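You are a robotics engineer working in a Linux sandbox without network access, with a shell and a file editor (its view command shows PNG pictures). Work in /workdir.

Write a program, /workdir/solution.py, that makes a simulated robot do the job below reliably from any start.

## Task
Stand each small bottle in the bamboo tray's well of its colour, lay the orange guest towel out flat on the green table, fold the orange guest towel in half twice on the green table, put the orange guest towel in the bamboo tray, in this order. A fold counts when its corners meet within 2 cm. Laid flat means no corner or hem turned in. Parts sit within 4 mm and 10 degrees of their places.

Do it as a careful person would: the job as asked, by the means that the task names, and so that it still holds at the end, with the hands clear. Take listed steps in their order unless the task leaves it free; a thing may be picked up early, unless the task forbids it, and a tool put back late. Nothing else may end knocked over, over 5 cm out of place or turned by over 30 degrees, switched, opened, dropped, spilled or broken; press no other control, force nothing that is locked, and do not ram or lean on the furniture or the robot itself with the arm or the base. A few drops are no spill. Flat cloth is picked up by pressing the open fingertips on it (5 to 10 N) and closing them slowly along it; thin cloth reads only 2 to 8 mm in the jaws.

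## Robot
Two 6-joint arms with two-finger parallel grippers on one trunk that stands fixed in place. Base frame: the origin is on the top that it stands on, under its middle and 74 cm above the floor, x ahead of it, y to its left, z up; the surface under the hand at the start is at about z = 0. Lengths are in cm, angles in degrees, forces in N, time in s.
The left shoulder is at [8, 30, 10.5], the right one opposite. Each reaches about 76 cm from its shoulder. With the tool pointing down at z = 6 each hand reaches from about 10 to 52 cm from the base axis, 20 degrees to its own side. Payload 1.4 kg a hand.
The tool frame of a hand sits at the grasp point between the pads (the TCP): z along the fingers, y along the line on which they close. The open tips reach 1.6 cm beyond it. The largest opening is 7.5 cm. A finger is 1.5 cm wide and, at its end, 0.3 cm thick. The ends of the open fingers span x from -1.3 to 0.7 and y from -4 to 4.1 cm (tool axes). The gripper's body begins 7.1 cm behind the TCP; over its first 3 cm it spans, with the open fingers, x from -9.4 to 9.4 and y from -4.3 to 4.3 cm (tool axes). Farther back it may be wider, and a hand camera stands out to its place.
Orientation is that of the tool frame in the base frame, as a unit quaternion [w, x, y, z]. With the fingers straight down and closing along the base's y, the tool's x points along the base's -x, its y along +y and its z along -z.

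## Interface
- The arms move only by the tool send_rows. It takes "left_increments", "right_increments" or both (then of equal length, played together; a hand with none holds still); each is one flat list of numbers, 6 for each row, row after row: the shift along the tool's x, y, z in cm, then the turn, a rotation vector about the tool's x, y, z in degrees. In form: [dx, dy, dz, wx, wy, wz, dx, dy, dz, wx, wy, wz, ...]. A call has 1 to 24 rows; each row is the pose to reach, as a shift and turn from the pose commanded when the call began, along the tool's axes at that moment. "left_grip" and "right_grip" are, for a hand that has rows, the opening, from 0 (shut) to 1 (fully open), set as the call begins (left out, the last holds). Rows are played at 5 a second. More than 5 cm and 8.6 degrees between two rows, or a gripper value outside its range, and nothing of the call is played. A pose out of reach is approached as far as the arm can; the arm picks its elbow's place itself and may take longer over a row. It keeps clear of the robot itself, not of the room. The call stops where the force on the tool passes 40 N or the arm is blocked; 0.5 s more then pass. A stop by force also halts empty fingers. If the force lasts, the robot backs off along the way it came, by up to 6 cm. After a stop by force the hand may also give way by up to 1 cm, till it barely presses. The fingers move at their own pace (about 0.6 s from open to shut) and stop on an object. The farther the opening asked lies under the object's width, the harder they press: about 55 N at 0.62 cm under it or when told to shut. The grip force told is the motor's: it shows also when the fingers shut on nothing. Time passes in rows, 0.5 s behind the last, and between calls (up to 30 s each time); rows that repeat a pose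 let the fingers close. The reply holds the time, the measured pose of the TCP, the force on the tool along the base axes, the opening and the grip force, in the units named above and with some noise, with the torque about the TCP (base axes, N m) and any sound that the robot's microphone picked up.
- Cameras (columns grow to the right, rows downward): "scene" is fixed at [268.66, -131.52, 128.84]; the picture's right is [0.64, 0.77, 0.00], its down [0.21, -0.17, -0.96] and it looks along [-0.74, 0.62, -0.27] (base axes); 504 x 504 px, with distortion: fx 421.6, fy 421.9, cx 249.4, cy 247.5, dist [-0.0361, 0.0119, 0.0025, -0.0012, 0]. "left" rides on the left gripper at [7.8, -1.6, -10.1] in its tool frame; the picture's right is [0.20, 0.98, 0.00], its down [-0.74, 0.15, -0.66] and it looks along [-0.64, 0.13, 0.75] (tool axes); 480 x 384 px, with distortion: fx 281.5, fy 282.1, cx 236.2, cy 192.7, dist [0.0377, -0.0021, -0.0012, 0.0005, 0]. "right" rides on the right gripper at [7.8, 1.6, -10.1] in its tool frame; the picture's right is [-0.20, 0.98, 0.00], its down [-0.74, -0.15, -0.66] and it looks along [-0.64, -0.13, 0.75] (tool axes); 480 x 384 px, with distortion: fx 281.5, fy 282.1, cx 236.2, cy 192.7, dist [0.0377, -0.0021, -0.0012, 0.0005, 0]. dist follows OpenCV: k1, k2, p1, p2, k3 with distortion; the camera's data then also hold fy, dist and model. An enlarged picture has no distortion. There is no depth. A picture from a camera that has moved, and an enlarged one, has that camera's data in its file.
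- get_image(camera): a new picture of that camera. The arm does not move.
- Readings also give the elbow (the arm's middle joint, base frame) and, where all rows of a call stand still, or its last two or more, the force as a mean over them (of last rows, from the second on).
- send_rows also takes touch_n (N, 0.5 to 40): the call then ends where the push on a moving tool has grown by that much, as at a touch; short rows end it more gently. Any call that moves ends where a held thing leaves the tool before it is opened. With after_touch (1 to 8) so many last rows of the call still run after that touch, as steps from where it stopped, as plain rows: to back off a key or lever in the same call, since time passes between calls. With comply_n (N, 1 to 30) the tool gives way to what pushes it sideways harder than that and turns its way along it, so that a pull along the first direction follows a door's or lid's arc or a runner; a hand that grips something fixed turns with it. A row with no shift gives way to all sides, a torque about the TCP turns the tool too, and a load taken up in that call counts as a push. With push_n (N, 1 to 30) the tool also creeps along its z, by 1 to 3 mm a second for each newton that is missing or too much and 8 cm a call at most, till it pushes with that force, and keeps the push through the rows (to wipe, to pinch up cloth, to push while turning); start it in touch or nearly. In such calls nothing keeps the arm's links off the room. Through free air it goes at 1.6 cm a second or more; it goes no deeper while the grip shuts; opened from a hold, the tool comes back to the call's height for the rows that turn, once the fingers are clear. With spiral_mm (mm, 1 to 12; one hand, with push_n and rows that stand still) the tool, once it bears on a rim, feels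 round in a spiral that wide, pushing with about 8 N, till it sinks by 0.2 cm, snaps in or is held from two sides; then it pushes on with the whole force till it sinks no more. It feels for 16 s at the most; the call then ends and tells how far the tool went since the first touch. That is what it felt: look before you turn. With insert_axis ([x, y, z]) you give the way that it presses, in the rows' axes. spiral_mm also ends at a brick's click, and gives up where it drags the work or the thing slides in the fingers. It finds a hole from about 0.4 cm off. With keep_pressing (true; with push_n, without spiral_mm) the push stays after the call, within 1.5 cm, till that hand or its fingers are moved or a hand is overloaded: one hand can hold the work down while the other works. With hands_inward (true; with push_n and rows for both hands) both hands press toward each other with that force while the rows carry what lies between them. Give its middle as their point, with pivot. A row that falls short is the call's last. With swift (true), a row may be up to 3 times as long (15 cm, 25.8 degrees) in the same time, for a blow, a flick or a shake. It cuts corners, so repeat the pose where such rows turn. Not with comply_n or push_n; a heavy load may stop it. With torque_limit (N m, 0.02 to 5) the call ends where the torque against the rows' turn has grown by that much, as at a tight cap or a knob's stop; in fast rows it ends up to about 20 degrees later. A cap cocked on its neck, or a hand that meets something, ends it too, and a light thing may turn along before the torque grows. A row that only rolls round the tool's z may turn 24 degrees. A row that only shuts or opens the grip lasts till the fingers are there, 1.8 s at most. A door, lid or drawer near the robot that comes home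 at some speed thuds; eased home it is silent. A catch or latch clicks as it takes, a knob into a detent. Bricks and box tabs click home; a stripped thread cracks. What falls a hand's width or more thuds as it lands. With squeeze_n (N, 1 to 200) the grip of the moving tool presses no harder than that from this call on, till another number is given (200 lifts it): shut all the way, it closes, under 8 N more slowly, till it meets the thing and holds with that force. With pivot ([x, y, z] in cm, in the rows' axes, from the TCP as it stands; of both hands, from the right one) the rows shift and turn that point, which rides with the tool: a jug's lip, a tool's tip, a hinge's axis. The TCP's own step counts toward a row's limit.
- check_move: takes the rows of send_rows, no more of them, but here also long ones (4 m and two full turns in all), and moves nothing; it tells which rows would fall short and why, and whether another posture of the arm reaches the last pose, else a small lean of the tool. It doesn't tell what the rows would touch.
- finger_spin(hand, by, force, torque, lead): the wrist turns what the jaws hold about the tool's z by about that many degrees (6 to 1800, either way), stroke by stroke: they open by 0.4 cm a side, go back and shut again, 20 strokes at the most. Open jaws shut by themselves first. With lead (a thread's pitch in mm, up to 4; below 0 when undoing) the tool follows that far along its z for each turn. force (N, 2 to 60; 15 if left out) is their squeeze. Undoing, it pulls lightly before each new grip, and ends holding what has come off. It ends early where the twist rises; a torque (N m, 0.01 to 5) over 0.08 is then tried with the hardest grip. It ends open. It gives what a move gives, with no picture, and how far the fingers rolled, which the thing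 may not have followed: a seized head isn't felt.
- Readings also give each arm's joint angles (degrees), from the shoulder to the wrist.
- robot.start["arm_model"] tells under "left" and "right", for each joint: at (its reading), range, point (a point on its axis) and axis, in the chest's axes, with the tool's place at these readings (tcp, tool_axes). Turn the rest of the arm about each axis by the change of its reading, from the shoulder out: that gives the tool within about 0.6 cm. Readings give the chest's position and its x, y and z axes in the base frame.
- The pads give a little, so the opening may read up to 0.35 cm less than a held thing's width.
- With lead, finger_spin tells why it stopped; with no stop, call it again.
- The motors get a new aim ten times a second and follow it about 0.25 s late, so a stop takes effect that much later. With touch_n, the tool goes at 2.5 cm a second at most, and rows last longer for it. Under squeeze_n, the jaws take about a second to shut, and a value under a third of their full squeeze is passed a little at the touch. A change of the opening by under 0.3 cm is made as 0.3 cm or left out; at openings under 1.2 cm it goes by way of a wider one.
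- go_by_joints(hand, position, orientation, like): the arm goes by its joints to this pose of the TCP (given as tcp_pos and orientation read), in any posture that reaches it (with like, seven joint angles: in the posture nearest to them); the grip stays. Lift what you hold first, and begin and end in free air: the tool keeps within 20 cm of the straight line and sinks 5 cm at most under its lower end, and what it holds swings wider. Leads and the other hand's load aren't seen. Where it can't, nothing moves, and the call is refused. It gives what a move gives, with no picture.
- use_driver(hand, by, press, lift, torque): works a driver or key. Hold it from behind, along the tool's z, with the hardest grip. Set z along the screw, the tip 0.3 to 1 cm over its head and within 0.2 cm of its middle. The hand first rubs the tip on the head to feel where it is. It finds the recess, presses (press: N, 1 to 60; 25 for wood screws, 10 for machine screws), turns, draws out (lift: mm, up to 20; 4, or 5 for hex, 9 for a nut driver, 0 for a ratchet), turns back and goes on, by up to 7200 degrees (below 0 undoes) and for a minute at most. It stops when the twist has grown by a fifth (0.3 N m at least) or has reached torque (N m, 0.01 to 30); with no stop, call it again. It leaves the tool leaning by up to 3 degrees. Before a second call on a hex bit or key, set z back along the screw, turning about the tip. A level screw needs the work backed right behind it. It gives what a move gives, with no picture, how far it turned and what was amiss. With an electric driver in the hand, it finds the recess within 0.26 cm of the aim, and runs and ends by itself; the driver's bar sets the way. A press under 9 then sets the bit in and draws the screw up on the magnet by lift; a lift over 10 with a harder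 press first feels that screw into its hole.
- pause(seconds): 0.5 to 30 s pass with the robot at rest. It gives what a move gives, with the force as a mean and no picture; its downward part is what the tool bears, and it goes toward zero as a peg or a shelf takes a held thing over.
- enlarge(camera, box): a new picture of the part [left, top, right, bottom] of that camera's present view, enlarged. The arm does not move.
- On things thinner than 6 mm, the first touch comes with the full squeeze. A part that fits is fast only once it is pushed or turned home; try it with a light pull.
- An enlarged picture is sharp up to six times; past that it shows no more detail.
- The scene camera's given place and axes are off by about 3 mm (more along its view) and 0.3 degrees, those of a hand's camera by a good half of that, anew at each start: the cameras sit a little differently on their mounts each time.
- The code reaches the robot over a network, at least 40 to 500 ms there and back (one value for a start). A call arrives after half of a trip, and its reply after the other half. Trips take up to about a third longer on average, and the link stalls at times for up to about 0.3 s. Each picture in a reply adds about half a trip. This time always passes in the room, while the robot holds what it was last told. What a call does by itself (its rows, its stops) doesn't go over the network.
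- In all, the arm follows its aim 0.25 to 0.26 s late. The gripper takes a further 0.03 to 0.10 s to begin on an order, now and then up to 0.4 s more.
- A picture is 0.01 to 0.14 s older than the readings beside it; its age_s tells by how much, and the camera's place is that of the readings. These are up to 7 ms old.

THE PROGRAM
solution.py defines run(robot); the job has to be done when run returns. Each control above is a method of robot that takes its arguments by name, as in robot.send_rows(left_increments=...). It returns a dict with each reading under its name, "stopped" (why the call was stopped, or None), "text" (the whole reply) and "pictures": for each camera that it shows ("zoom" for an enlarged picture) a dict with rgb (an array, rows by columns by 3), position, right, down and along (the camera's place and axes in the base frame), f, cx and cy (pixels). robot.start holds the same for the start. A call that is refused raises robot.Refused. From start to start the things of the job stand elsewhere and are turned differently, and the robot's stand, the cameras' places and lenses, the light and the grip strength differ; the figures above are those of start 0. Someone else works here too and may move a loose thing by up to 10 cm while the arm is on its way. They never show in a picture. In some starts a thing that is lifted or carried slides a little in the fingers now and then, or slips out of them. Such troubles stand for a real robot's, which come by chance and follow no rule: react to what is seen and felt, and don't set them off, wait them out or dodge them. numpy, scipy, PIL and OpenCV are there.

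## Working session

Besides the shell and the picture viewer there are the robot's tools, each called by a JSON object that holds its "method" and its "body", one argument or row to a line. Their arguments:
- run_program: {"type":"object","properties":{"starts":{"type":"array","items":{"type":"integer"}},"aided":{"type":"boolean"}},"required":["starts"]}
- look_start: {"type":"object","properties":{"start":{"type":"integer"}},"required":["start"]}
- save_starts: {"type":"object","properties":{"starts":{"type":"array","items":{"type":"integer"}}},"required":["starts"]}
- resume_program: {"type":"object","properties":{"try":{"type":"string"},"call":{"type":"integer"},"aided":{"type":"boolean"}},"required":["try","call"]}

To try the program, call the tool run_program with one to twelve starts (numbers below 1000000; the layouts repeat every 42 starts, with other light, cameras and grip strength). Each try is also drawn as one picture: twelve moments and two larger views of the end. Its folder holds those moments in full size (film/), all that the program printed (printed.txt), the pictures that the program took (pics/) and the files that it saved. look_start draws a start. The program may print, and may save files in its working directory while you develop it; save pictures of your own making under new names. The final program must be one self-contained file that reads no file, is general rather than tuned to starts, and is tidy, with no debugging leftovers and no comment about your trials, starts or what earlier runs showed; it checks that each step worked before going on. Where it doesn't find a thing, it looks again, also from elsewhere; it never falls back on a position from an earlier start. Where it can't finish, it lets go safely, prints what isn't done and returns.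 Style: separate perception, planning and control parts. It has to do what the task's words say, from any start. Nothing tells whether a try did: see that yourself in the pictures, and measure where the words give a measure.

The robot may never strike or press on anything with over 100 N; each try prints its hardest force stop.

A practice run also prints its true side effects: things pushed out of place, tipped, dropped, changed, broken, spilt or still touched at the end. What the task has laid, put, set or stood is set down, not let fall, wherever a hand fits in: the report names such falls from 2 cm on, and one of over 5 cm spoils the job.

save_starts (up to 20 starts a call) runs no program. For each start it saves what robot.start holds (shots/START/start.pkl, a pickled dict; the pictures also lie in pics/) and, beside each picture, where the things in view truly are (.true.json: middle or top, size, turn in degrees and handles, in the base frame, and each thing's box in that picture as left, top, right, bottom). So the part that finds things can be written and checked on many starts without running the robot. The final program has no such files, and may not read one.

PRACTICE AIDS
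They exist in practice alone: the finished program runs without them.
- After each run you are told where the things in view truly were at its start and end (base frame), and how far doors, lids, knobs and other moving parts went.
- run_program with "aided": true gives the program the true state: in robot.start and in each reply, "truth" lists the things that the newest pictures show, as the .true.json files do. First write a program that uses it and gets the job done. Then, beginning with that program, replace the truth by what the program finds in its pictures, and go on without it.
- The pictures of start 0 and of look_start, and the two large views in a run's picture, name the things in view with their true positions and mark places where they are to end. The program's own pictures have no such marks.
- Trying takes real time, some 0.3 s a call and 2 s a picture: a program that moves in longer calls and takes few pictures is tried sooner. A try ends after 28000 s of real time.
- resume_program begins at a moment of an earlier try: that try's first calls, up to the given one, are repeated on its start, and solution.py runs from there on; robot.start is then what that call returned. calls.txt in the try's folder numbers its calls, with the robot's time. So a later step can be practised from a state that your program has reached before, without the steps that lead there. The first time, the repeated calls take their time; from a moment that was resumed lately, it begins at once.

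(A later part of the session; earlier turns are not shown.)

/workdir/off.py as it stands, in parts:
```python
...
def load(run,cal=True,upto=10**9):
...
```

```bash
cd /workdir && cat src/30_planning.py src/32_plan_bottles.py src/40_control.py src/45_skills.py
```

```text
# ======================================================================================
# Planning: where to look from and how to get there
# ======================================================================================

TRAVEL_FLOOR, TRAVEL_GAP, HOVER = 9.0, 2.0, 13.0
PARKED = np.array([0.0, -5.0, 95.0, 80.0, 0.0, 0.0])
LOADED_SHOULDER = -25.0
JOINT_COST = np.array([1.5, 1.5, 1.2, 1.0, 1.0, 0.7])


def nearest_hand(place):
    return "left" if place[1] > 0 else "right"


def joint_distance(first, second):
    return norm((first - second) * JOINT_COST)


def plan_travel(start, goal, clearance, random):
    """A joint path that keeps clear; near its ends the gap may be as small as it is there."""
    ends = np.array([start, goal])
    end_gaps = clearance(ends)

    def is_clear(joints):
        needed = np.minimum((end_gaps - 0.3 + 0.03 * joint_distance(joints[:, None], ends)).min(axis=1), TRAVEL_GAP)
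        return clearance(joints) >= needed

    share = random.uniform(size=(400, 2, 1))
    nodes = start + share[:, 0] * (goal - start)
    nodes[:, 1:4] += share[:, 1] * (PARKED - nodes)[:, 1:4]
    nodes = np.clip(nodes + random.normal(size=(400, 6)) * np.linspace(2, 40, 400)[:, None], JOINT_LOW + 3, JOINT_HIGH - 3)
    nodes = np.vstack([ends, nodes[is_clear(nodes)][::2]])
    costs = joint_distance(nodes[:, None], nodes) + 5
    for _ in range(1500):
        previous = dijkstra(costs, indices=1, return_predecessors=True)[1]
        if previous[0] < 0:
            break
        route = [0]
        while route[-1] != 1:
            route.append(previous[route[-1]])
        legs = [np.linspace(nodes[a], nodes[b], 3 + int(costs[a, b] / 4)) for a, b in zip(route, route[1:])]
        blocked = [(a, b) for a, b, leg in zip(route, route[1:], legs) if not is_clear(leg).all()]
        if not blocked:
            return np.vstack(legs)
        for a, b in blocked:
            costs[a, b] = costs[b, a] = np.inf
    raise Setback("no clear way for the arm")


def view_candidates(arm, targets, distances, steepness, clearance, random, count=30000):
    """Postures that aim the camera at the targets from above, at least `steepness` degrees steep."""
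    targets = np.atleast_2d(targets)
    low, high = random.uniform(size=(2, count, 1)) ** 2 * 0.5
    aims = targets.mean(axis=0) + (low + high) * (targets[random.integers(len(targets), size=count)] - targets.mean(axis=0))
    slants = np.degrees(np.arccos(random.uniform(np.sin(np.radians(steepness)), 1, count)))
    sight = turn(2, random.uniform(0, 360, count)) @ turn(1, 180 - slants) @ turn(2, random.uniform(0, 360, count))
    places = aims - sight[..., 2] * random.uniform(*distances, (count, 1))
    cameras = sight @ turn(1, random.uniform(-25, 25, count)) @ turn(0, random.uniform(-26, 12, count))
    axes = cameras @ arm.camera_axes.T
    joints = arm.solve(places - axes @ arm.camera_place, axes)
    joints = joints[(arm.joint_margin(joints) > 5) & (joints[:, 1] > LOADED_SHOULDER)][:2500]
    return joints[clearance(joints) > TRAVEL_GAP][:900]


def visibility(camera, joints, targets, opening=FULL_OPENING, hiding=None):
    """For each posture and target: is it inside the picture, with no finger or sphere before it?"""
    arm = camera.arm
    places, axes = arm.camera(joints)
    pixels = camera.project((places[:, None], axes), targets)
    shown = ((pixels > 14) & (pixels < [PICTURE_SIZE[0] - 14, 285])).all(axis=-1)
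    spheres = arm.spheres(joints, opening)[2][:, :10]
    if hiding is not None:
        spheres = np.concatenate([spheres, np.broadcast_to(hiding, (len(joints),) + hiding.shape)], axis=1)
    rays, centres = targets - places[:, None], spheres[..., :3] - places[:, None]
    along = unit(rays) @ np.swapaxes(centres, 1, 2)
    hidden = (norm(centres)[:, None] ** 2 - along ** 2 < (spheres[:, None, :, 3] + 0.25) ** 2) & (along > 0)
    return shown & ~(hidden & (along < norm(rays)[..., None])).any(axis=-1)


def sharpness(arm, joints, targets):
    """For each posture and target, how finely the table shows there; 1 is straight down from 30 cm."""
    rays = arm.camera(joints)[0][:, None] - targets
    return 30 * rays[..., 2] / norm(rays) ** 2


def diverse(joints, count, start):
    """Postures that differ from each other as much as possible, in a short order."""
    chosen = [int(joint_distance(joints, start).argmin())]
    while len(chosen) < min(count, len(joints)):
        chosen.append(int(norm((joints[:, None] - joints[chosen]) / joints.std(axis=0)).min(axis=1).argmax()))
    tour = [chosen.pop(0)]
    while chosen:
        tour.append(chosen.pop(int(joint_distance(joints[chosen], joints[tour[-1]]).argmin())))
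    return joints[tour]


BOTTLE_OPENING, GRIP_HEIGHT, EASY_REACH = 4.8, 5.7, 46.0


def bottle_spheres(held):
    return [[*held.point(height), BOTTLE_RADIUS] for height in (1.4, 3.4, 5.4)]


def bottle_in_hand(bottle, place, axes):
    """The bottle in the tool frame, once the jaws have centred it between them."""
    axis = unit(bottle.axis @ axes * [1, 0, 1])
    return Bottle((bottle.point(GRIP_HEIGHT) - place) @ axes * [1, 0, 1] - GRIP_HEIGHT * axis, axis)


def upright_poses(held, foot, yaws):
    """The tool poses, one for each yaw, in which the held bottle stands on this point."""
    axes = tool_axes(yaws, -np.degrees(np.arctan2(held.axis[0], -held.axis[2])))
    return foot - axes @ held.foot, axes


def best_posture(arm, places, axes, clearance, costs):
    """Of several tool poses, the joints of the one that is cheapest, in reach and clear of things."""
    joints = arm.solve(places, axes)
    hover = arm.reach(at_height(places, HOVER), axes)
    margins = np.minimum(arm.joint_margin(joints), arm.joint_margin(arm.solve(places + UP, axes)))
    gaps = np.minimum(clearance(joints), clearance(hover))
    costs = costs + np.abs(joints[:, 5]) / 20 + 30 * np.maximum(1.5 - gaps, 0) + np.maximum(10 - margins, 0) / 2
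    costs[(margins < 2) | (gaps < 0.1) | (arm.joint_margin(hover) < 1.5)] = np.inf
    if costs.min() == np.inf:
        raise Setback(f"the {arm.hand} hand can't get there")
    return joints[costs.argmin()]


def plan_bottle_grip(arm, bottle, clearance):
    """The posture to grip a bottle in; at one that lies, the fingers lean toward its foot if they can."""
    if bottle.stands:
        yaws, leans = np.mgrid[-180:180:10, 0:40:5].reshape(2, -1)
        costs = leans / 2
    else:
        backward, leans = np.meshgrid([1, -1], np.arange(-20, 39, 2))
        backward, leans = backward.ravel(), leans.ravel()
        yaws, costs = heading(bottle.axis) + 90 * (1 + backward), 40.0 - backward * leans
    return best_posture(arm, np.tile(bottle.point(GRIP_HEIGHT), (len(yaws), 1)), tool_axes(yaws, leans), clearance, costs)


def plan_lying(arm, held, place, clearance):
    """The posture that lays a held bottle down with its foot away from the arm, where it is easy to stand up."""
    lean = np.degrees(np.arctan2(held.axis[2], held.axis[0]))
    lean, flipped = wrap(2 * lean) / 2, held.axis[0] < 0
    yaws = np.arange(-180, 180, 5)
    costs = np.abs(wrap(yaws + 180 * flipped - heading(place - arm.base)))
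    return best_posture(arm, np.tile(place, (len(yaws), 1)), tool_axes(yaws, -lean), clearance, costs / 2)


def plan_standing(arm, held, foot, clearance):
    yaws = np.arange(-180, 180, 5)
    return best_posture(arm, *upright_poses(held, foot, yaws), clearance, np.zeros(len(yaws)))


def plan_bare_spot(arms, table, blocks, near):
    """A bare place that these arms reach with upright fingers."""
    spots = MAP_CELLS[::2, ::2].reshape(-1, 3)
    room = np.min([table.room(spots)] + [block.side_distance(spots) for block in blocks], axis=0)
    reaches = np.array([norm((spots - arm.base)[:, :2]) for arm in arms])
    costs = (4 * np.maximum(7 - room, 0) + np.maximum(reaches - 36, 0).sum(axis=0) + 3 * np.maximum(17 - reaches, 0).sum(axis=0)
             + 3 * np.maximum(19 - norm(spots), 0) + norm(spots - near) / 20)
    return spots[costs.argmin()]


def cheapest_way(cells, costs, start, goal, count=120):
    """A smooth line of evenly spaced points through a grid of costs."""
    index = np.arange(costs.size).reshape(costs.shape)[2:-2, 2:-2].ravel()
    steps = [(i, j) for i in range(-2, 3) for j in range(-2, 3) if np.gcd(i, j) == 1]
    targets = np.array([index + i * costs.shape[1] + j for i, j in steps])
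    weights = norm(np.array(steps))[:, None] * (costs.ravel()[index] + costs.ravel()[targets])
    graph = csr_matrix((weights.ravel(), (np.tile(index, len(steps)), targets.ravel())), (costs.size, costs.size))
    points = cells.reshape(-1, 3)[:, :2]
    route, last = [norm(points - start[:2]).argmin()], norm(points - goal[:2]).argmin()
    previous = dijkstra(graph, indices=last, return_predecessors=True)[1]
    while previous[route[-1]] >= 0:
        route.append(previous[route[-1]])
    way = np.vstack([start[:2], points[route[1:-1]], goal[:2]])
    for _ in range(4):
        way[1:-1] = (way[:-2] + 2 * way[1:-1] + way[2:]) / 4
    lengths = np.concatenate([[0], np.cumsum(norm(np.diff(way, axis=0)) + 1e-9)])
    return np.column_stack([np.interp(np.linspace(0, lengths[-1], count), lengths, values) for values in way.T])


def plan_carry(arm, start, goal, held, blocks, clearance):
    """A joint path that takes a bottle round what stands in its way, and over low things."""
    ends = [arm.pose(joints) for joints in (start, goal)]
    feet = np.array([place + axes @ held.foot for place, axes in ends])
    cells = MAP_CELLS[::2, ::2]
    reaches = norm((cells - arm.base)[..., :2])
    costs = 1 + 3 * (np.maximum(18 - reaches, 0) + np.maximum(reaches - 46, 0) + np.maximum(18 - norm(cells), 0))
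    for block in blocks:
        costs += (4 + block.height ** 2 / 4) * np.clip((5 - block.side_distance(cells)) / 3, 0, 1) ** 2
    way = cheapest_way(cells, costs, *feet)
    needed = np.max([np.where(block.side_distance(way) < BOTTLE_RADIUS + 0.9, block.height + 0.8, 0) for block in blocks], axis=0)
    heights = (needed + 1.6 - 0.8 * np.maximum(norm(way[:, None] - way) - 1.5, 0)).max(axis=1)
    bearings, share = heading(way - arm.base[:2]), np.linspace(0, 1, len(way))
    first, last = turn(2, -bearings[0]) @ ends[0][1], turn(2, -bearings[-1]) @ ends[1][1]
    rolls = turn(2, (goal[5] - start[5]) * share)
    axes = turn(2, bearings) @ rolls @ first @ from_rotvec(share[:, None] * to_rotvec((rolls[-1] @ first).T @ last))
    axes = np.concatenate([np.repeat(axes[:1], 8, axis=0), axes])
    for extra in (0, 1.5, 3, 5, 7):
        line = np.vstack([np.linspace(feet[0], [*way[0], heights[0] + extra], 8), at_height(way, heights + extra)])
        path = arm.reach(line - axes @ held.foot, axes)
        if arm.joint_margin(path).min() > 1 and clearance(path).min() > min(1.0, clearance(path[[0, -1]]).min() - 0.3):
            return path
    raise Setback("no clear way for the bottle")

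# ======================================================================================
# Control: paths played as rows, touching, gripping
# ======================================================================================

ROW_TURN, ROWS_PER_CALL = 7.2, 24
FAST, SLOW = 4.0, 1.5


class Motion:
    """Drives the arms in true poses, through their calibrated models."""

    def __init__(self, robot):
        self.robot = robot
        self.readings = robot.start
        self.arms = {hand: Arm(hand, robot.start) for hand in HANDS}

    def joints(self, hand):
        return self.arms[hand].read_joints(*tool_reading(self.readings, hand))

    def pose(self, hand):
        return self.arms[hand].pose(self.joints(hand))

    def width(self, hand):
        return self.readings[hand + "_width"]

    def force(self, hand):
        return np.array(self.readings.get(hand + "_mean force") or self.readings[hand + "_wrist_force"])

    def play(self, rows, grips=None, **options):
        """Plays up to 24 rows of joints a hand, from where the hands are; False if it was stopped."""
        for hand, joints in rows.items():
            origin, frame = tool_reading(self.readings, hand)
            places, axes = self.arms[hand].read_pose(joints)
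            steps = np.hstack([(places - origin) @ frame, to_rotvec(frame.T @ axes)])
            options[hand + "_increments"] = steps.ravel().tolist()
        for hand, opening in (grips or {}).items():
            options[hand + "_grip"] = float(np.clip(opening / FULL_OPENING, 0, 1))
        try:
            self.readings = self.robot.send_rows(**options)
        except self.robot.Refused as refusal:
            raise Setback(f"a move was refused: {refusal}") from None
        return not self.readings["stopped"]

    def follow(self, paths, pace=FAST, grips=None, **options):
        """Follows finely sampled joint paths together, at `pace` cm a row at most."""
        efforts = []
        for hand, path in paths.items():
            places, axes = self.arms[hand].read_pose(path)
            turns = norm(to_rotvec(np.swapaxes(axes[:-1], -1, -2) @ axes[1:]))
            efforts.append(np.maximum(norm(np.diff(places, axis=0)) / pace, turns / ROW_TURN))
        progress = np.concatenate([[0], np.cumsum(np.max(efforts, axis=0) + 1e-9)])
        calls = int(np.ceil(progress[-1] / (ROWS_PER_CALL - 2)))
        count = int(np.ceil(progress[-1] / calls)) + 2
        speeds = np.minimum(np.minimum(np.arange(1, count + 1), np.arange(count, 0, -1)), 3)
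        for call in range(calls):
            marks = (call + np.cumsum(speeds) / speeds.sum()) * progress[-1] / calls
            rows = {}
            for hand, path in paths.items():
                rows[hand] = np.column_stack([np.interp(marks, progress, joint) for joint in path.T])
                rows[hand] += np.linspace(1, 0, count + 1)[1:, None] ** 2 * (self.joints(hand) - [
                    np.interp(call * progress[-1] / calls, progress, joint) for joint in path.T])
            if not self.play(rows, grips, **options):
                return False
        return True

    def line(self, hand, waypoints):
        """The joint path straight through (place, axes) waypoints; axes of None are kept."""
        place, axes = self.pose(hand)
        share = np.linspace(0, 1, 25)[1:, None]
        places, frames = [place[None]], [axes[None]]
        for goal, goal_axes in waypoints:
            goal_axes = axes if goal_axes is None else goal_axes
            places.append(place + share * (goal - place))
            frames.append(axes @ from_rotvec(share * to_rotvec(axes.T @ goal_axes)))
            place, axes = goal, goal_axes
        return self.arms[hand].reach(np.concatenate(places), np.concatenate(frames))

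    def glide(self, waypoints, pace=FAST, grips=None, **options):
        return self.follow({hand: self.line(hand, way) for hand, way in waypoints.items()}, pace, grips, **options)

    def shift(self, shifts, pace=SLOW, grips=None, **options):
        return self.glide({hand: [(self.pose(hand)[0] + by, None)] for hand, by in shifts.items()},
                          pace, grips, **options)

    def hold_still(self, hands, rows=3, grips=None, **options):
        return self.play({hand: np.tile(self.joints(hand), (rows, 1)) for hand in hands}, grips, **options)

    def set_jaws(self, grips, rows=3, **options):
        return self.hold_still(grips, rows, grips, **options)

    def settle(self, hand, place, axes, within=0.07):
        """Creeps up on a pose until the readings agree with it or something resists; gives the miss."""
        for _ in range(4):
            if norm(self.pose(hand)[0] - place) < within or norm(self.force(hand)) > 7:
                break
            self.glide({hand: [(place, axes)]}, SLOW)
        return norm(self.pose(hand)[0] - place)


class Skills(Motion):
    """Moves that need a plan: travelling, looking, reaching down."""

    def __init__(self, robot):
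        super().__init__(robot)
        self.cameras = {hand: Camera(self.arms[hand], robot.start["pictures"][hand]) for hand in HANDS}
        self.random = np.random.default_rng(0)

    def body(self, hand):
        return self.arms[hand].all_spheres(self.joints(hand), self.width(hand))

    def clearance(self, hand, floor=TRAVEL_FLOOR, **more):
        neighbour = self.body(OTHER[hand])
        return lambda joints: self.arms[hand].clearance(joints, neighbour=neighbour, floor=floor, **more)

    def rise(self, hand, height=HOVER):
        place = self.pose(hand)[0]
        if place[2] < height - 1:
            self.glide({hand: [(at_height(place, height), None)]})

    def travel(self, hand, goal, opening=None):
        """Takes an empty hand over everything on the table to a posture."""
        self.rise(hand)
        path = plan_travel(self.joints(hand), goal, self.clearance(hand), self.random)
        moved = self.follow({hand: path}, grips=None if opening is None else {hand: opening})
        if not moved or joint_distance(self.joints(hand), goal) > 15:
            raise Setback(f"the {hand} arm was stopped on its way")

    def park(self, hand):
        """Draws an arm back to its own side."""
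        self.travel(hand, PARKED + [25 * SIDE[hand], 0, 0, 0, 0, 0], FULL_OPENING)

    def snap(self, hand):
        return View(self.cameras[hand], self.robot.get_image(camera=hand)["pictures"][hand])

    def view_from(self, hand, joints):
        self.travel(hand, joints, FULL_OPENING)
        self.hold_still([hand], 1)
        return self.snap(hand)

    def viewpoints(self, hand, targets, distances, steepness):
        """Postures to look from, with what each shows of the targets and how finely."""
        arm = self.arms[hand]
        joints = view_candidates(arm, targets, distances, steepness, self.clearance(hand), self.random)
        shown = visibility(self.cameras[hand], joints, targets, hiding=self.body(OTHER[hand]))
        return joints, shown, sharpness(arm, joints, targets)
```

```bash
cd /workdir && cat src/50_survey.py src/55_bottles.py
```

```text
# ======================================================================================
# The job
# ======================================================================================


def persist(step, attempts, recover=None):
    """Runs a step until it works out, with a recovery before each new attempt."""
    for attempt in range(attempts):
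        try:
            if attempt and recover:
                recover()
            return step()
        except Setback as setback:
            if attempt == attempts - 1:
                raise
            print(f"Trying again: {setback}.")


class Scene:
    """What the robot knows of the table, and the looking that keeps it up to date."""

    def __init__(self, skills):
        self.skills = skills
        self.table = self.tray = None
        self.bottles = {}

    def blocks(self, without=None):
        bottles = [bottle.block() for colour, bottle in self.bottles.items() if colour != without]
        return [self.table.clutter, self.tray.block] + bottles

    def is_seated(self, colour):
        bottle = self.bottles[colour]
        return bottle.stands and norm(bottle.foot - at_height(self.tray.wells[colour], TRAY_FLOOR)) < 0.9

    def cover(self, hand, cells, most, distances=(35, 60)):
        """Views by one hand that together show as many of these points as they can."""
        joints, shown, fineness = self.skills.viewpoints(hand, cells, distances, 45)
        shown &= fineness > 0.3
        views = []
        while len(views) < most and shown.sum(axis=1).max(initial=0) > len(cells) / 80:
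            best = (shown.sum(axis=1) / len(cells) - joint_distance(joints, self.skills.joints(hand)) / 6000).argmax()
            views.append(self.skills.view_from(hand, joints[best]))
            shown = shown & ~shown[best]
        return views

    def scan(self):
        """Views of the whole workspace, each arm covering its own side."""
        views = []
        for hand in HANDS:
            cells = at_height(np.mgrid[6:66:4, -8:72:4].reshape(2, -1).T * [1, SIDE[hand]], 0)
            views += self.cover(hand, cells[norm(cells - self.skills.arms[hand].base) > 14], 5)
            self.skills.park(hand)
        return views

    def study(self, hand, places, count, distances, steepness):
        """Views of some points from very different postures."""
        joints, shown, _ = self.skills.viewpoints(hand, places, distances, steepness)
        if not shown.any():
            return []
        share = shown.mean(axis=1)
        postures = diverse(joints[share >= 0.8 * share.max()], count, self.skills.joints(hand))
        return [self.skills.view_from(hand, posture) for posture in postures]

    def survey(self):
        """Finds the wells and the bottles, calibrates both arms on them and maps the table."""
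        arms = list(self.skills.arms.values())
        scan = self.scan()
        sightings = [sighting for view in scan for sighting in sight_landmarks(view)]
        places = agreed_places(sightings)
        groups = [np.array([place for name, place in places.items() if name[0] == kind]) for kind in ("well", "cap")]
        if not all(len(group) for group in groups):
            raise Setback("the wells or the bottles are not to be seen")
        for hand in HANDS:
            near, far = sorted(groups, key=lambda group: -SIDE[hand] * group[:, 1].mean())
            views = self.study(hand, near, 9, (18, 40), 45) + self.study(hand, far, 2, (28, 50), 35)
            sightings += [sighting for view in views for sighting in sight_landmarks(view)]
            self.skills.park(hand)
        places, misses = calibrate(arms, sightings)
        if np.mean(misses < 3) < 0.8 or len(places) < 2 * len(COLOURS):
            raise Setback("the views of the wells and the bottles do not agree")
        self.bottles = {colour: bottle_under(places["cap", colour]) for colour in COLOURS}
        self.tray = Tray({colour: places["well", colour] for colour in COLOURS}, scan)
        self.table = TableMap(scan)

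    def sight_wells(self, views, reach):
        """Pairs of where a well was and where its ring, or the bottle in it, shows now."""
        pairs = []
        for view, (colour, well) in itertools.product(views, self.tray.wells.items()):
            seen = find_well(view, colour, well, reach, 0.45)
            if seen is None and self.is_seated(colour):
                seen = find_cap(view, colour, TRAY_FLOOR + BOTTLE_HEIGHT, well, reach + 1)
            if seen is not None:
                pairs.append((well[:2], seen[:2]))
        return np.array(pairs).reshape(-1, 2, 2)

    def find_tray(self):
        """Looks for the row of wells again; bottles that stand in it have moved with it."""
        seated = [colour for colour in COLOURS if self.is_seated(colour)]
        for spread in (5, 12):
            wells = np.array(list(self.tray.wells.values()))
            hand = nearest_hand(wells.mean(axis=0))
            around = (wells[[0, -1], None] + at_height(spread * direction(np.arange(0, 360, 90)), 0)).reshape(-1, 3)
            views = self.study(hand, np.vstack([wells, around]), 3, (22, 45), 50)
            self.skills.park(hand)
            move = fit_plane_move(self.sight_wells(views, 13))
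            if move is not None:
                self.tray = Tray({colour: at_height(move(well), TRAY_TOP) for colour, well in self.tray.wells.items()}, views)
                self.bottles.update({colour: Bottle(at_height(self.tray.wells[colour], TRAY_FLOOR), UP) for colour in seated})
                return
        raise Setback("the wells are not to be seen")

    def find_bottle(self, colour, scan):
        """Looks for a bottle where it last was, then wherever its colour shows."""
        last = self.bottles[colour].point(GRIP_HEIGHT)
        patches = [place for view in scan for place in view.patches(colour, 3.0, 25)]
        places = [last] + sorted(patches, key=lambda place: norm(place - last))
        for _ in range(4):
            if not places:
                break
            place, hand = places[0], nearest_hand(places[0])
            targets = np.vstack([plane_grid(place, 4, 4, z).reshape(-1, 3) for z in (0, BOTTLE_HEIGHT)])
            views = self.study(hand, targets, 4, (20, 36), 58)
            self.skills.park(hand)
            bottle = views and (find_standing_bottle(views, colour, place) or find_lying_bottle(views, colour, place))
            if bottle:
                self.bottles[colour] = bottle
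                return
            places = [other for other in places if norm((other - place)[:2]) > 6]
        raise Setback(f"the {colour} bottle is not to be seen")

    def review(self):
        """Maps the table anew and looks for the tray and for each bottle that is not where it was."""
        scan = self.scan()
        self.table = TableMap(scan)
        self.find_tray()
        for colour, bottle in self.bottles.items():
            caps = [find_cap(view, colour, bottle.cap[2], bottle.cap, 2.0) for view in scan if bottle.stands]
            if not self.is_seated(colour) and not any(cap is not None and norm(cap - bottle.cap) < 0.5 for cap in caps):
                self.find_bottle(colour, scan)


class BottleWork:
    """Brings the bottles into their wells, handing them over on the table where need be."""

    def __init__(self, skills, scene):
        self.skills, self.scene = skills, scene
        self.hand = self.colour = self.held = self.origin = self.first_view = None

    def clearance(self, opening=BOTTLE_OPENING, floor=-0.8, **more):
        return self.skills.clearance(self.hand, floor, blocks=self.scene.blocks(self.colour), opening=opening, **more)

    def foot(self):
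        place, axes = self.skills.pose(self.hand)
        return place + axes @ self.held.foot

    def grips_bottle(self):
        return 1.6 < self.skills.width(self.hand) < 3.3

    def pick(self, hand, colour):
        """Takes a bottle by its body, after a last look from just above it."""
        self.hand, self.colour = hand, colour
        skills, arm, bottle = self.skills, self.skills.arms[hand], self.scene.bottles[colour]
        axes = arm.pose(plan_bottle_grip(arm, bottle, self.clearance()))[1]
        skills.travel(hand, arm.reach(at_height(bottle.point(GRIP_HEIGHT), HOVER), axes), BOTTLE_OPENING)
        if bottle.stands:
            cap = find_cap(skills.snap(hand), colour, bottle.cap[2], bottle.cap, 3.0)
            if cap is None or norm(cap - bottle.cap) > 1.5:
                raise Setback(f"the {colour} bottle is not where it was")
            bottle = self.scene.bottles[colour] = bottle_under(cap)
        grip = bottle.point(GRIP_HEIGHT)
        moved = skills.glide({hand: [(grip + 4.5 * UP, axes), (grip, axes)]}, SLOW)
        if not moved or skills.settle(hand, grip, axes, 0.15) > 0.7:
            raise Setback(f"something is in the way of the {colour} bottle")
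        skills.set_jaws({hand: 0}, 4)
        if not self.grips_bottle():
            raise Setback(f"the jaws missed the {colour} bottle")
        self.held = bottle_in_hand(bottle, *skills.pose(hand))
        self.origin = bottle.foot if bottle.stands else None
        self.first_view = skills.snap(hand)

    def move(self, path, pace):
        if not self.skills.follow({self.hand: path}, pace) or not self.grips_bottle():
            self.scene.bottles[self.colour] = Bottle(self.foot(), UP)
            raise Setback(f"the {self.colour} bottle did not get there")

    def move_foot(self, foot, axes):
        self.move(self.skills.line(self.hand, [(foot - axes @ self.held.foot, axes)]), SLOW)

    def check_hold(self):
        """Looks at the held bottle; if it has slid, the hold is corrected and the step given up."""
        view = self.skills.snap(self.hand)
        slide = measure_slide(self.first_view, view, self.held)
        print("slide",slide)
        if slide is None or abs(slide) > 0.22 or self.skills.width(self.hand) < 2.45:
            self.held = Bottle(self.held.point(-3.0 if slide is None else -slide), self.held.axis)
            raise Setback(f"the {self.colour} bottle has slid in the jaws")
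        return view

    def swing_over(self, goal):
        """Turns a bottle that lay on the table, in the air, until it is just above its place."""
        skills, arm = self.skills, self.skills.arms[self.hand]
        self.move_foot(self.foot() + 4 * UP, skills.pose(self.hand)[1])
        place, axes = arm.pose(goal)
        clearance = self.clearance(3.6, 0.0, load=bottle_spheres(self.held))
        self.move(plan_travel(skills.joints(self.hand), arm.reach(place + 2.5 * UP, axes), clearance, skills.random), 3.0)

    def carry(self, foot, check_before=None):
        """Carries the bottle to just above a point; gives the tool's axes for standing it there.

        Before it passes over the block `check_before`, its hold is checked.
        """
        skills, arm = self.skills, self.skills.arms[self.hand]
        goal = plan_standing(arm, self.held, foot, self.clearance(3.6))
        if (skills.pose(self.hand)[1] @ self.held.axis)[2] < 0.8:
            self.swing_over(goal)
            return arm.pose(goal)[1]
        blocks = self.scene.blocks(self.colour) + [self.scene.table.heap]
        path = plan_carry(arm, skills.joints(self.hand), goal, self.held, blocks, self.clearance(3.6))
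        first = 0 if check_before is None else (check_before.side_distance(arm.pose(path)[0]) < 4).argmax()
        if first > 8:
            self.move(path[:first + 1], 3.0)
            self.check_hold()
            path = path[first:]
        self.move(path, 3.0)
        return arm.pose(goal)[1]

    def let_go(self, opening):
        self.skills.set_jaws({self.hand: opening})
        self.held = None
        self.skills.rise(self.hand)

    def set_down(self, foot, check=True):
        axes = self.carry(foot)
        if check and not looks_bare(self.check_hold(), foot):
            raise Setback("something lies where the bottle was to stand")
        self.move_foot(foot + 0.8 * UP, axes)
        if axes[2, 2] < -0.9:
            self.skills.hold_still([self.hand], 8 if check else 16, push_n=4)
        else:
            self.move_foot(foot, axes)
        self.scene.bottles[self.colour] = Bottle(at_height(self.foot(), foot[2]), UP)
        self.let_go(BOTTLE_OPENING)

    def stand_up(self):
        """Stands up a bottle that lay, or at least lays it down the way that allows it."""
        skills, arm = self.skills, self.skills.arms[self.hand]
        spot = self.bare_spot([self.hand], self.foot())
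        try:
            plan_standing(arm, self.held, spot, self.clearance(3.6))
        except Setback:
            place, axes = arm.pose(goal := plan_lying(arm, self.held, at_height(spot, 1.9), self.clearance()))
            self.swing_over(goal)
            skills.glide({self.hand: [(place, axes)]}, SLOW)
            self.scene.bottles[self.colour] = Bottle(self.foot(), axes @ self.held.axis)
            self.let_go(BOTTLE_OPENING)
            raise Setback(f"the {self.colour} bottle had to be turned first") from None
        self.set_down(spot, check=False)

    def insert(self):
        """Stands the held bottle in its well, and checks by depth and by sight that it is in."""
        skills, scene, hand, colour = self.skills, self.scene, self.hand, self.colour
        well = scene.tray.wells[colour]
        axes = self.carry(well, scene.tray.block)
        self.move_foot(well + 2.4 * UP, axes)
        pairs = scene.sight_wells([self.check_hold()], 1.0)
        if not len(pairs):
            raise Setback("the wells are not where they were")
        was, seen = pairs[norm(pairs[:, 0] - well[:2]).argmin()]
        well = well + at_height(seen - was, 0)
        for width in (4, 8):
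            skills.settle(hand, well + 0.6 * UP - axes @ self.held.foot, axes)
            skills.hold_still([hand], 12, push_n=6, spiral_mm=width)
            if self.foot()[2] < TRAY_TOP - 0.6:
                break
        else:
            raise Setback(f"the {colour} bottle does not go into its well")
        skills.hold_still([hand], 4, push_n=4)
        self.let_go(3.8)
        cap = find_cap(skills.snap(hand), colour, TRAY_FLOOR + BOTTLE_HEIGHT, well, 2.5)
        scene.bottles[colour] = Bottle(well, UP) if cap is None else bottle_under(cap)
        if not scene.is_seated(colour):
            raise Setback(f"the {colour} bottle does not stand in its well")

    def bare_spot(self, hands, near):
        blocks = self.scene.blocks(self.colour) + [self.scene.table.heap]
        return plan_bare_spot([self.skills.arms[hand] for hand in hands], self.scene.table, blocks, near)

    def pick_with_either(self, colour):
        """Takes the bottle with the hand nearer to it, or else with the other one."""
        hand = nearest_hand(self.scene.bottles[colour].foot)
        self.hand, self.colour = hand, colour
        try:
            plan_bottle_grip(self.skills.arms[hand], self.scene.bottles[colour], self.clearance())
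        except Setback:
            hand = OTHER[hand]
        self.pick(hand, colour)

    def bring(self, colour):
        skills, scene = self.skills, self.scene
        if scene.is_seated(colour):
            return
        well, bottle = scene.tray.wells[colour], scene.bottles[colour]
        placer = nearest_hand(scene.tray.centre)
        if not bottle.stands:
            self.pick_with_either(colour)
            self.stand_up()
            skills.park(self.hand)
        if norm((scene.bottles[colour].foot - skills.arms[placer].base)[:2]) > EASY_REACH:
            self.pick_with_either(colour)
            self.set_down(self.bare_spot(HANDS, well))
            skills.park(self.hand)
        self.pick(placer, colour)
        self.insert()
        skills.park(placer)

    def free_hands(self):
        """Puts back a bottle that is still held and draws both arms back."""
        if self.held is not None and self.grips_bottle():
            self.skills.shift({self.hand: max(TRAY_TOP + 1 - self.foot()[2], 0.1) * UP})
            self.set_down(self.bare_spot(HANDS, self.foot()) if self.origin is None else self.origin, check=False)
        self.held = None
        for hand in sorted(HANDS, key=lambda hand: hand != self.hand):
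            self.skills.set_jaws({hand: max(self.skills.width(hand), BOTTLE_OPENING)})
            self.skills.park(hand)

    def recover(self):
        self.free_hands()
        self.scene.review()

    def run(self):
        side = SIDE[nearest_hand(self.scene.tray.centre)]
        for colour in sorted(COLOURS, key=lambda colour: -side * self.scene.tray.wells[colour][1]):
            persist(lambda: self.bring(colour), 7, self.recover)
```

```bash
cd /workdir && cat exp/common.py exp/e2.py exp/e4.py exp/e5.py exp/e7.py off.py t8.py tr.py build.sh
```

```text
# ---------------- dev helpers
import time,pickle,os,sys
np.set_printoptions(precision=2,suppress=True,linewidth=170)
class Dev:
    def __init__(s,robot,m=None):
        s.r=robot;s.t0=time.time();s.truth=robot.start.get('truth')
        if 'left' not in robot.start.get('pictures',{}) or 'right' not in robot.start.get('pictures',{}):
            P={}
            for h in HANDS: r=robot.get_image(camera=h);P[h]=r['pictures'][h]
            robot.start=dict(robot.pause(seconds=0.5));robot.start['pictures']=P
        s.m=m or Motion(robot)
    def say(s,tag,*hands):
        l=s.m.readings
        for h in hands or HANDS:
            p,R=s.m.pose(h);print(f"{tag} {h[0]} t={l['clock']:.0f} p={p} z={R[:,2]} F={s.m.force(h)} w={l[h+'_width']} g={l[h+'_grip_force']} {l['stopped'] or ''}",flush=True)
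    def zoom(s,c=(33,0,8),half=36):
        k=s.sc=getattr(s,'sc',None) or s.r.start['pictures'].get('scene') or s.r.get_image(camera='scene')['pictures']['scene']
        X=np.array([k['right'],k['down'],k['along']])@(np.array(c)-k['position']);u=X[:2]/X[2]*k['f']+[k['cx'],k['cy']];r=half/X[2]*k['f']
        r=s.r.enlarge(camera='scene',box=[int(v) for v in np.clip([u[0]-r,u[1]-r,u[0]+r,u[1]+r],0,503)])
        if r.get('truth'): s.truth=r['truth']
    def pic(s,h):
        r=s.r.get_image(camera=h)
        if r.get('truth'): s.truth=r['truth']
        return r['pictures'][h]
    def towel(s,tag='',**kw):
        s.zoom(**kw)
        for o in s.truth or []:
            if 'towel' in o['name']:
                C=np.array(o['own_corners']);print(tag,'TOWEL',o['own_corners'],'top',o['top_z'],'open',o['lies_open'],'edges',norm(C-np.roll(C,-1,0)),flush=True);return C
    def goq(s,goals):
        s.m.follow({h:np.linspace(s.m.joints(h),q,40) for h,q in goals.items()})
    def pinch(s,T,opening=3.5,push=7,look=False,above=4):
        """T: hand -> (xy, axes)"""
        m=s.m
        m.glide({h:[(at_height(p,2+above),R)] for h,(p,R) in T.items()},grips={h:opening for h in T})
        m.shift({h:-UP*(above-1.5) for h in T});s.say('near',*T)
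        m.hold_still(T,10,push_n=push);s.say('push',*T)
        if look:[s.pic(h) for h in T]
        m.set_jaws({h:0 for h in T},6,push_n=push);s.say('shut',*T)
REST=np.array([0,-5,95,85,0,0.])
class Tap:
    def __init__(s,r): s.r=r;s.log=[];s.start=r.start;s.Refused=r.Refused;s.n=0;s.truth=None;s.trace=[]
    def __getattr__(s,n):
        f=getattr(s.r,n)
        def g(**k):
            r=f(**k);s.n+=1
            if r.get('truth'): s.truth=r['truth']
            if n=='get_image' and k['camera']!='scene': s.log.append((k['camera'],{'pictures':r['pictures'],'truth':r.get('truth'),'n':s.n}))
            if 'clock' in r: s.trace.append((s.n,n,k,{a:b for a,b in r.items() if a not in('pictures','truth','text')}))
            if r.get('stopped') and 'sank and' not in r['stopped']: print('STOPPED',s.n,r['stopped'][:90])
            return r
        return g
    def save(s): pickle.dump((dict(s.start),s.log),open('log.pkl','wb'));pickle.dump(s.trace,open('trace.pkl','wb'))

def save_state(k,sc,name='state.pkl'):
    pickle.dump(dict(errors={h:k.arms[h].errors for h in HANDS},wells=sc.tray.wells,along=sc.tray.along,bottles={c:(b.foot,b.axis) for c,b in sc.bottles.items()}),open(name,'wb'))
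def restore(robot,run):
    """Skills and Scene of an earlier run, for a resumed program"""
    start,log=pickle.load(open(f'/workdir/runs/{run}/log.pkl','rb'));st=pickle.load(open(f'/workdir/runs/{run}/state.pkl','rb'))
    now=robot.pause(seconds=0.5);robot.start=start;k=Skills(robot);k.readings=now
    for h in HANDS:k.arms[h].set_errors(st['errors'][h])
    sc=Scene(k);scan=[View(k.cameras[h],r['pictures'][h]) for h,r in log[:10]]
    sc.table=TableMap(scan);sc.tray=Tray(st['wells'],scan);sc.tray.__init__(st['wells'],scan);sc.bottles={c:Bottle(*b) for c,b in st['bottles'].items()}
    save_state(k,sc);return k,sc
def guarded(f):
    def run(robot):
        import traceback
        robot=Tap(robot)
        try: f(robot)
        except Exception as e: print('FAILED',robot.n,repr(e),[f'{t.name}:{t.lineno}' for t in traceback.extract_tb(e.__traceback__)][1:])
        finally: robot.save()
    return run
def run(robot):
    d=Dev(robot);m=d.m
    A=np.array
    m.glide({'left':[(A([38,-12,54.]),tool_axes(-35)),(A([37,-6,46.]),None),(A([35,12,27.]),None)]},pace=2)
    C=d.towel('laid')
    u=unit(C[2,:2]-C[0,:2]);p=C[0,:2]+u*2.8
    R=tool_axes(20)
    m.glide({'right':[(at_height(p,12),R)]});d.pic('right')
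    d.pinch({'right':(p,R)},look=True)
    m.glide({'right':[(at_height(p,12),None),(A([30,-23,32.]),tool_axes(20))],'left':[(A([33,14,30.]),tool_axes(-35)),(A([30,17,32.]),None)]},pace=3)
    d.say('diag');d.towel('diag',c=(33,0,15))
    m.glide({'right':[(A([24,-23,24.]),tool_axes(20)),(A([32,-23,14.]),None),(A([44,-23,6.]),None)],'left':[(A([24,14,24.]),tool_axes(-35)),(A([32,14,14.]),None),(A([44,14,6.]),None)]},pace=2)
    d.say('laid');d.towel('laid')
    m.set_jaws({'right':7.5});m.shift({'right':UP*8},pace=3);d.goq({'right':A([80,-22,85,85,-42,113.])});d.pic('right');d.towel('free')
class Tap:
    def __init__(s,r): s.r=r;s.log=[];s.start=r.start;s.Refused=r.Refused
    def __getattr__(s,n): return getattr(s.r,n)
    def get_image(s,camera):
        r=s.r.get_image(camera=camera);s.log.append((camera,dict(r)));return r
def run(robot):
    robot=Tap(robot);k=Skills(robot);d=Dev(robot,k)
    views=scan_table(k);print('scan',len(views),k.readings['clock'])
    S=[s for v in views for s in sight_landmarks(v)];P=agreed_places(S);print({n:p[:2].round(1).tolist() for n,p in P.items()})
    G={kind:np.array([p for n,p in P.items() if n[0]==kind]) for kind in('well','cap')}
    for h,own,far in(('left','well','cap'),('right','cap','well')):
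        views+=study_landmarks(k,h,G[own],10,(18,40),45)
        views+=study_landmarks(k,h,G[far],3,(30,55),35)
        k.park(h);print(h,len(views),k.readings['clock'])
    pickle.dump((dict(robot.start),robot.log),open('log.pkl','wb'))
    # touch the table at a few places
    for h in HANDS:
        for p in ((20,8*SIDE[h]),):
            k.travel(h,k.arms[h].reach(at_height(p,13),tool_axes(-50*SIDE[h])),3.5);k.shift({h:-10*UP},pace=3);k.hold_still([h],10,push_n=6);print('TOUCH',h,k.joints(h).tolist(),k.pose(h)[0]);k.park(h)
@guarded
def run(robot):
    k=Skills(robot);sc=Scene(k)
    persist(sc.survey,3);print('surveyed',robot.n,k.readings['clock']);save_state(k,sc)
    BottleWork(k,sc).run();print('bottles done',robot.n,k.readings['clock']);save_state(k,sc)
@guarded
def run(robot):
    """topples bottles on purpose and lets the recovery deal with them"""
    k=Skills(robot);sc=Scene(k)
    persist(sc.survey,3);print('surveyed',robot.n,k.readings['clock']);save_state(k,sc)
    B=BottleWork(k,sc);rng=np.random.default_rng(int(abs(sc.tray.centre[0])*100))
    for colour in ('purple','yellow','blue'):
        def drop():
            B.pick_with_either(colour);spot=B.bare_spot(HANDS,np.array([25,-10,0]))+[2,-3,0];axes=B.carry(spot);p,_=k.pose(B.hand)
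            a=rng.uniform(0,360);k.glide({B.hand:[(p-0.6*UP,from_rotvec(at_height(direction(a),0)*28)@axes)]},SLOW)
            sc.bottles[colour]=Bottle(B.foot(),UP);B.let_go(7.5)
        try: drop()
        except Setback as e: print('drop',e)
        B.recover();print(colour,sc.bottles[colour],robot.n)
        persist(lambda:B.bring(colour),7,B.recover);print('in',robot.n)
    B.run();print('bottles done',robot.n,k.readings['clock']);save_state(k,sc)
import sys,pickle,time,glob,re,os
_src=''.join(open(f).read() for f in sorted(glob.glob('/workdir/src/[0-9]*.py')))
exec(_src,globals())
np.set_printoptions(precision=2,suppress=True,linewidth=170)
from mont import mont
def load(run,cal=True,upto=10**9):
    start,log=pickle.load(open(f'/workdir/runs/{run}/log.pkl','rb'));arms={h:Arm(h,start) for h in HANDS};cams={h:Camera(arms[h],start['pictures'][h]) for h in HANDS}
    V=[]
    for h,r in log:
        v=View(cams[h],r['pictures'][h]);v.n=r.get('n',0);v.truth=r.get('truth');v.rgb=r['pictures'][h]['rgb'];V.append(v)
    L=None
    f=f'/workdir/runs/{run}/state.pkl'
    if os.path.exists(f):
        st=pickle.load(open(f,'rb'))
        for h in HANDS: arms[h].set_errors(st['errors'][h])
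        L=st
    elif cal:
        S=[s for v in V if v.n<=upto for s in sight_landmarks(v)];L,e=calibrate(list(arms.values()),S)
    return arms,V,L
def u8(v): return (np.clip(v.image,0,1)*255).astype(np.uint8)
from off import *
arms,V,L=load(sys.argv[1]);ns=eval(sys.argv[2]);sc=float(sys.argv[4]) if len(sys.argv)>4 else 0.8
ims=[]
for v in V:
    if any((v.n==n if isinstance(n,int) else n[0]<=v.n<=n[1]) for n in ns):
        i=cv2.resize(u8(v),None,fx=sc,fy=sc,interpolation=cv2.INTER_AREA);cv2.putText(i,f'{v.n} {v.camera.arm.hand}',(4,14),0,.5,(255,255,0),1);ims.append(i)
mont(ims,int(sys.argv[3]) if len(sys.argv)>3 else 4,'view/m.png');print(len(ims))
from off import *
run=sys.argv[1];a,b=int(sys.argv[2]),int(sys.argv[3])
start,log=pickle.load(open(f'runs/{run}/log.pkl','rb'));arms={h:Arm(h,start) for h in HANDS};st=pickle.load(open(f'runs/{run}/state.pkl','rb'))
for h in HANDS:arms[h].set_errors(st['errors'][h])
for n,name,k,r in pickle.load(open(f'runs/{run}/trace.pkl','rb')):
    if a<=n<=b:
        o={x:y for x,y in k.items() if 'incr' not in x}
        for h in HANDS:
            if h+'_increments' in k:
                q=arms[h].read_joints(*tool_reading(r,h));p,R=arms[h].pose(q)
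                print(n,h[0],f"rows {len(k[h+'_increments'])//6}",'p',p.round(2),'q',q.round(0).astype(int),'F',np.round(r.get(h+'_mean force') or r[h+'_wrist_force'],1),'w',r[h+'_width'],{x.replace('left_','').replace('right_',''):round(y,2) for x,y in o.items()} or '',(r['stopped'] or '')[25:70])
#!/bin/bash
# build.sh [dev files...] : concatenates the sources (and dev files) into solution.py
cd /workdir; cat src/[0-9]*.py "$@" > solution.py; python3 -c "import ast;ast.parse(open('solution.py').read())"
```

```bash
cd /workdir && ls runs/*/state.pkl; cat lay.py | head -40; python3 - <<'E'
import json,glob
for s in (1,14,17,26,32,39):
    f=glob.glob(f'shots/{s}/pics/*scene*.true.json')+glob.glob(f'shots/{s}/*scene*.true.json')
    T=json.load(open(f[0]))
    T=T if isinstance(T,list) else T.get('things',T)
    print(s,[ {k:v for k,v in o.items() if k not in('box','box_px')} for o in T if 'bottle' not in o['name']])
E
```

```text
runs/020_start1/state.pkl
runs/020_start17/state.pkl
runs/020_start26/state.pkl
runs/020_start3/state.pkl
runs/020_start39/state.pkl
runs/020_start8/state.pkl
runs/021_start17/state.pkl
runs/021_start26/state.pkl
runs/021_start32/state.pkl
runs/021_start39/state.pkl
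runs/023_start1/state.pkl
runs/023_start14/state.pkl
runs/023_start39/state.pkl
import json,glob,numpy as np,cv2
def layout(s):
    T=[]
    for c in ('scene','left','right'): T+=json.load(open(f'/workdir/shots/{s}/pics/000_{c}.true.json'))['things']
    g=lambda n,k='centre':next((o for o in T if o['name']==n and k in o),None)
    tw=g('orange guest towel');
    return dict(table=np.array(tw['centre'][:2])-[12.5,-2.4],bam=g('bamboo tray'),grey=g('small grey tray'),towel=tw,bottles={o['name']:o for o in T if 'bottle' in o['name']})
def rect(c,w,l,yaw):
    a=np.radians(yaw);u=np.array([np.cos(a),np.sin(a)]);v=np.array([-u[1],u[0]]);c=np.array(c[:2])
    return np.array([c+u*w/2*i+v*l/2*j for i,j in((-1,-1),(1,-1),(1,1),(-1,1))])
if __name__=='__main__':
    from scipy import ndimage
    ims=[]
    for s in range(42):
        L=layout(s);k=2.5
        px=lambda P:np.round(np.c_[(85-np.array(P)[:,1])*k,(66-np.array(P)[:,0])*k]).astype(np.int32)
        im=np.full((int(82*k),int(165*k),3),40,np.uint8)
        cv2.fillPoly(im,[px(rect(L['table'],69,119,0))],(139,174,150))
        for o,col in((L['bam'],(60,140,200)),(L['grey'],(90,90,90))):
            if o: cv2.fillPoly(im,[px(rect(o['centre'],*o['size'][:2],o['yaw']))],col)
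        for y in(30,-30): cv2.fillPoly(im,[px(rect((6,y),7,20,0))],(0,0,0))
        cv2.circle(im,tuple(px([[0,0]])[0]),int(4.5*k),(0,0,0),-1)
        free=(im==(139,174,150)).all(2);D=ndimage.distance_transform_edt(free)/k
        best={}
        for yaw in range(-90,90,5):
            K=np.zeros((141,141),np.uint8);P=rect((0,0),44.4,30,yaw);cv2.fillPoly(K,[np.round(np.c_[70-P[:,1]*k,70-P[:,0]*k]).astype(np.int32)],1)
            E=cv2.erode(D.astype(np.float32),K,borderValue=0);
            yy=85-np.arange(E.shape[1])/k;E[:,np.abs(yy)>28]=0
            i=np.unravel_index(E.argmax(),E.shape);best[yaw]=(E[i],66-i[0]/k,85-i[1]/k)
        y=max(best,key=lambda y:best[y][0]);
        cv2.polylines(im,[px(rect(best[y][1:],44.4,30,y))],True,(0,60,255),1);cv2.putText(im,f'{s} c{best[y][0]:.1f} y{y} c0 {best[0][0]:.1f} c90 {best[-90][0]:.1f}',(2,12),0,.45,(255,255,255),1);ims.append(im[...,::-1])
    from mont import mont
    mont([cv2.resize(i,None,fx=.8,fy=.8,interpolation=cv2.INTER_AREA) for i in ims],5,'view/m.png')
1 [{'name': 'bamboo tray', 'centre': [37.5, 28.3, 1.3], 'size': [21.0, 33.6, 2.6], 'yaw': 102.0, 'tilt': 0, 'foot_top_z': [0.0, 2.6]}, {'name': 'orange guest towel', 'centre': [40.5, -7.4, 2.0], 'corners': [[41.4, 4.9, 1.0], [30.3, -14.5, 0.5], [39.6, -21.0, 0.7], [49.2, 0.9, 2.8]], 'top_z': 6.8, 'own_corners': [[37.7, -16.3, 0.3], [45.3, -4.3, 0.3], [49.2, 0.9, 2.8], [32.4, -15.0, 0.3]], 'lies_open': 0.27}, {'name': 'green table', 'top': [28.0, -5.0, 0.0], 'size': [119.0, 69.0], 'yaw': 90.0}, {'name': 'bamboo tray', 'top': [40.2, 28.8, 0.6], 'size': [19.8, 27.0], 'yaw': 102.0}, {'name': 'small grey tray', 'centre': [44.5, -35.0, 0.7], 'size': [13.0, 19.0, 1.4], 'yaw': 75.0, 'tilt': 0, 'foot_top_z': [0.0, 1.4]}]
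14 [{'name': 'bamboo tray', 'centre': [41.9, 22.9, 1.3], 'size': [21.0, 33.6, 2.6], 'yaw': 91.0, 'tilt': 0, 'foot_top_z': [0.0, 2.6]}, {'name': 'orange guest towel', 'centre': [40.5, -7.4, 2.0], 'corners': [[41.4, 4.9, 1.0], [30.3, -14.5, 0.5], [39.6, -21.0, 0.7], [49.2, 0.9, 2.8]], 'top_z': 6.8, 'own_corners': [[37.7, -16.3, 0.3], [45.3, -4.3, 0.3], [49.2, 0.9, 2.8], [32.4, -15.0, 0.3]], 'lies_open': 0.27}, {'name': 'green table', 'top': [28.0, -5.0, 0.0], 'size': [119.0, 69.0], 'yaw': 90.0}, {'name': 'bamboo tray', 'top': [44.6, 23.0, 0.6], 'size': [19.8, 27.0], 'yaw': 91.0}, {'name': 'small grey tray', 'centre': [40.6, -36.2, 0.7], 'size': [13.0, 19.0, 1.4], 'yaw': 72.0, 'tilt': 0, 'foot_top_z': [0.0, 1.4]}]
17 [{'name': 'bamboo tray', 'centre': [39.7, 30.5, 1.3], 'size': [21.0, 33.6, 2.6], 'yaw': 91.0, 'tilt': 0, 'foot_top_z': [0.0, 2.6]}, {'name': 'orange guest towel', 'centre': [40.5, -2.4, 2.0], 'corners': [[41.4, 9.9, 1.0], [30.3, -9.5, 0.5], [39.6, -16.0, 0.7], [49.2, 5.9, 2.8]], 'top_z': 6.8, 'own_corners': [[37.7, -11.3, 0.3], [45.3, 0.7, 0.3], [49.2, 5.9, 2.8], [32.4, -10.0, 0.3]], 'lies_open': 0.27}, {'name': 'green table', 'top': [28.0, 0.0, 0.0], 'size': [119.0, 69.0], 'yaw': 90.0}, {'name': 'bamboo tray', 'top': [42.4, 30.6, 0.6], 'size': [19.8, 27.0], 'yaw': 91.0}, {'name': 'small grey tray', 'centre': [42.6, -36.0, 0.7], 'size': [13.0, 19.0, 1.4], 'yaw': 93.0, 'tilt': 0, 'foot_top_z': [0.0, 1.4]}]
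26 [{'name': 'bamboo tray', 'centre': [36.6, 25.8, 1.3], 'size': [21.0, 33.6, 2.6], 'yaw': 94.0, 'tilt': 0, 'foot_top_z': [0.0, 2.6]}, {'name': 'orange guest towel', 'centre': [35.5, -12.4, 2.0], 'corners': [[36.4, -0.1, 1.0], [25.3, -19.5, 0.5], [34.6, -26.0, 0.7], [44.2, -4.1, 2.8]], 'top_z': 6.8, 'own_corners': [[32.7, -21.3, 0.3], [40.3, -9.3, 0.3], [44.2, -4.1, 2.8], [27.4, -20.0, 0.3]], 'lies_open': 0.27}, {'name': 'green table', 'top': [23.0, -10.0, 0.0], 'size': [119.0, 69.0], 'yaw': 90.0}, {'name': 'bamboo tray', 'top': [39.3, 26.0, 0.6], 'size': [19.8, 27.0], 'yaw': 94.0}, {'name': 'small grey tray', 'centre': [35.5, -40.9, 0.7], 'size': [13.0, 19.0, 1.4], 'yaw': 89.0, 'tilt': 0, 'foot_top_z': [0.0, 1.4]}]
32 [{'name': 'bamboo tray', 'centre': [28.9, 11.1, 1.3], 'size': [21.0, 33.6, 2.6], 'yaw': 83.0, 'tilt': 0, 'foot_top_z': [0.0, 2.6]}, {'name': 'orange guest towel', 'centre': [40.5, -17.4, 2.0], 'corners': [[41.4, -5.1, 1.0], [30.3, -24.5, 0.5], [39.6, -31.0, 0.7], [49.2, -9.1, 2.8]], 'top_z': 6.8, 'own_corners': [[37.7, -26.3, 0.3], [45.3, -14.3, 0.3], [49.2, -9.1, 2.8], [32.4, -25.0, 0.3]], 'lies_open': 0.27}, {'name': 'green table', 'top': [28.0, -15.0, 0.0], 'size': [119.0, 69.0], 'yaw': 90.0}, {'name': 'bamboo tray', 'top': [31.6, 10.7, 0.6], 'size': [19.8, 27.0], 'yaw': 83.0}, {'name': 'small grey tray', 'centre': [42.8, -47.9, 0.7], 'size': [13.0, 19.0, 1.4], 'yaw': 66.0, 'tilt': 0, 'foot_top_z': [0.0, 1.4]}]
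39 [{'name': 'bamboo tray', 'centre': [24.2, 58.1, 1.3], 'size': [21.0, 33.6, 2.6], 'yaw': 78.0, 'tilt': 0, 'foot_top_z': [0.0, 2.6]}, {'name': 'orange guest towel', 'centre': [35.5, 17.6, 2.0], 'corners': [[36.4, 29.9, 1.0], [25.3, 10.5, 0.5], [34.6, 4.0, 0.7], [44.2, 25.9, 2.8]], 'top_z': 6.8, 'own_corners': [[32.7, 8.7, 0.3], [40.3, 20.7, 0.3], [44.2, 25.9, 2.8], [27.4, 10.0, 0.3]], 'lies_open': 0.27}, {'name': 'green table', 'top': [23.0, 20.0, 0.0], 'size': [119.0, 69.0], 'yaw': 90.0}, {'name': 'bamboo tray', 'top': [26.8, 57.5, 0.6], 'size': [19.8, 27.0], 'yaw': 78.0}, {'name': 'small grey tray', 'centre': [31.8, -10.3, 0.7], 'size': [13.0, 19.0, 1.4], 'yaw': 107.0, 'tilt': 0, 'foot_top_z': [0.0, 1.4]}]
```

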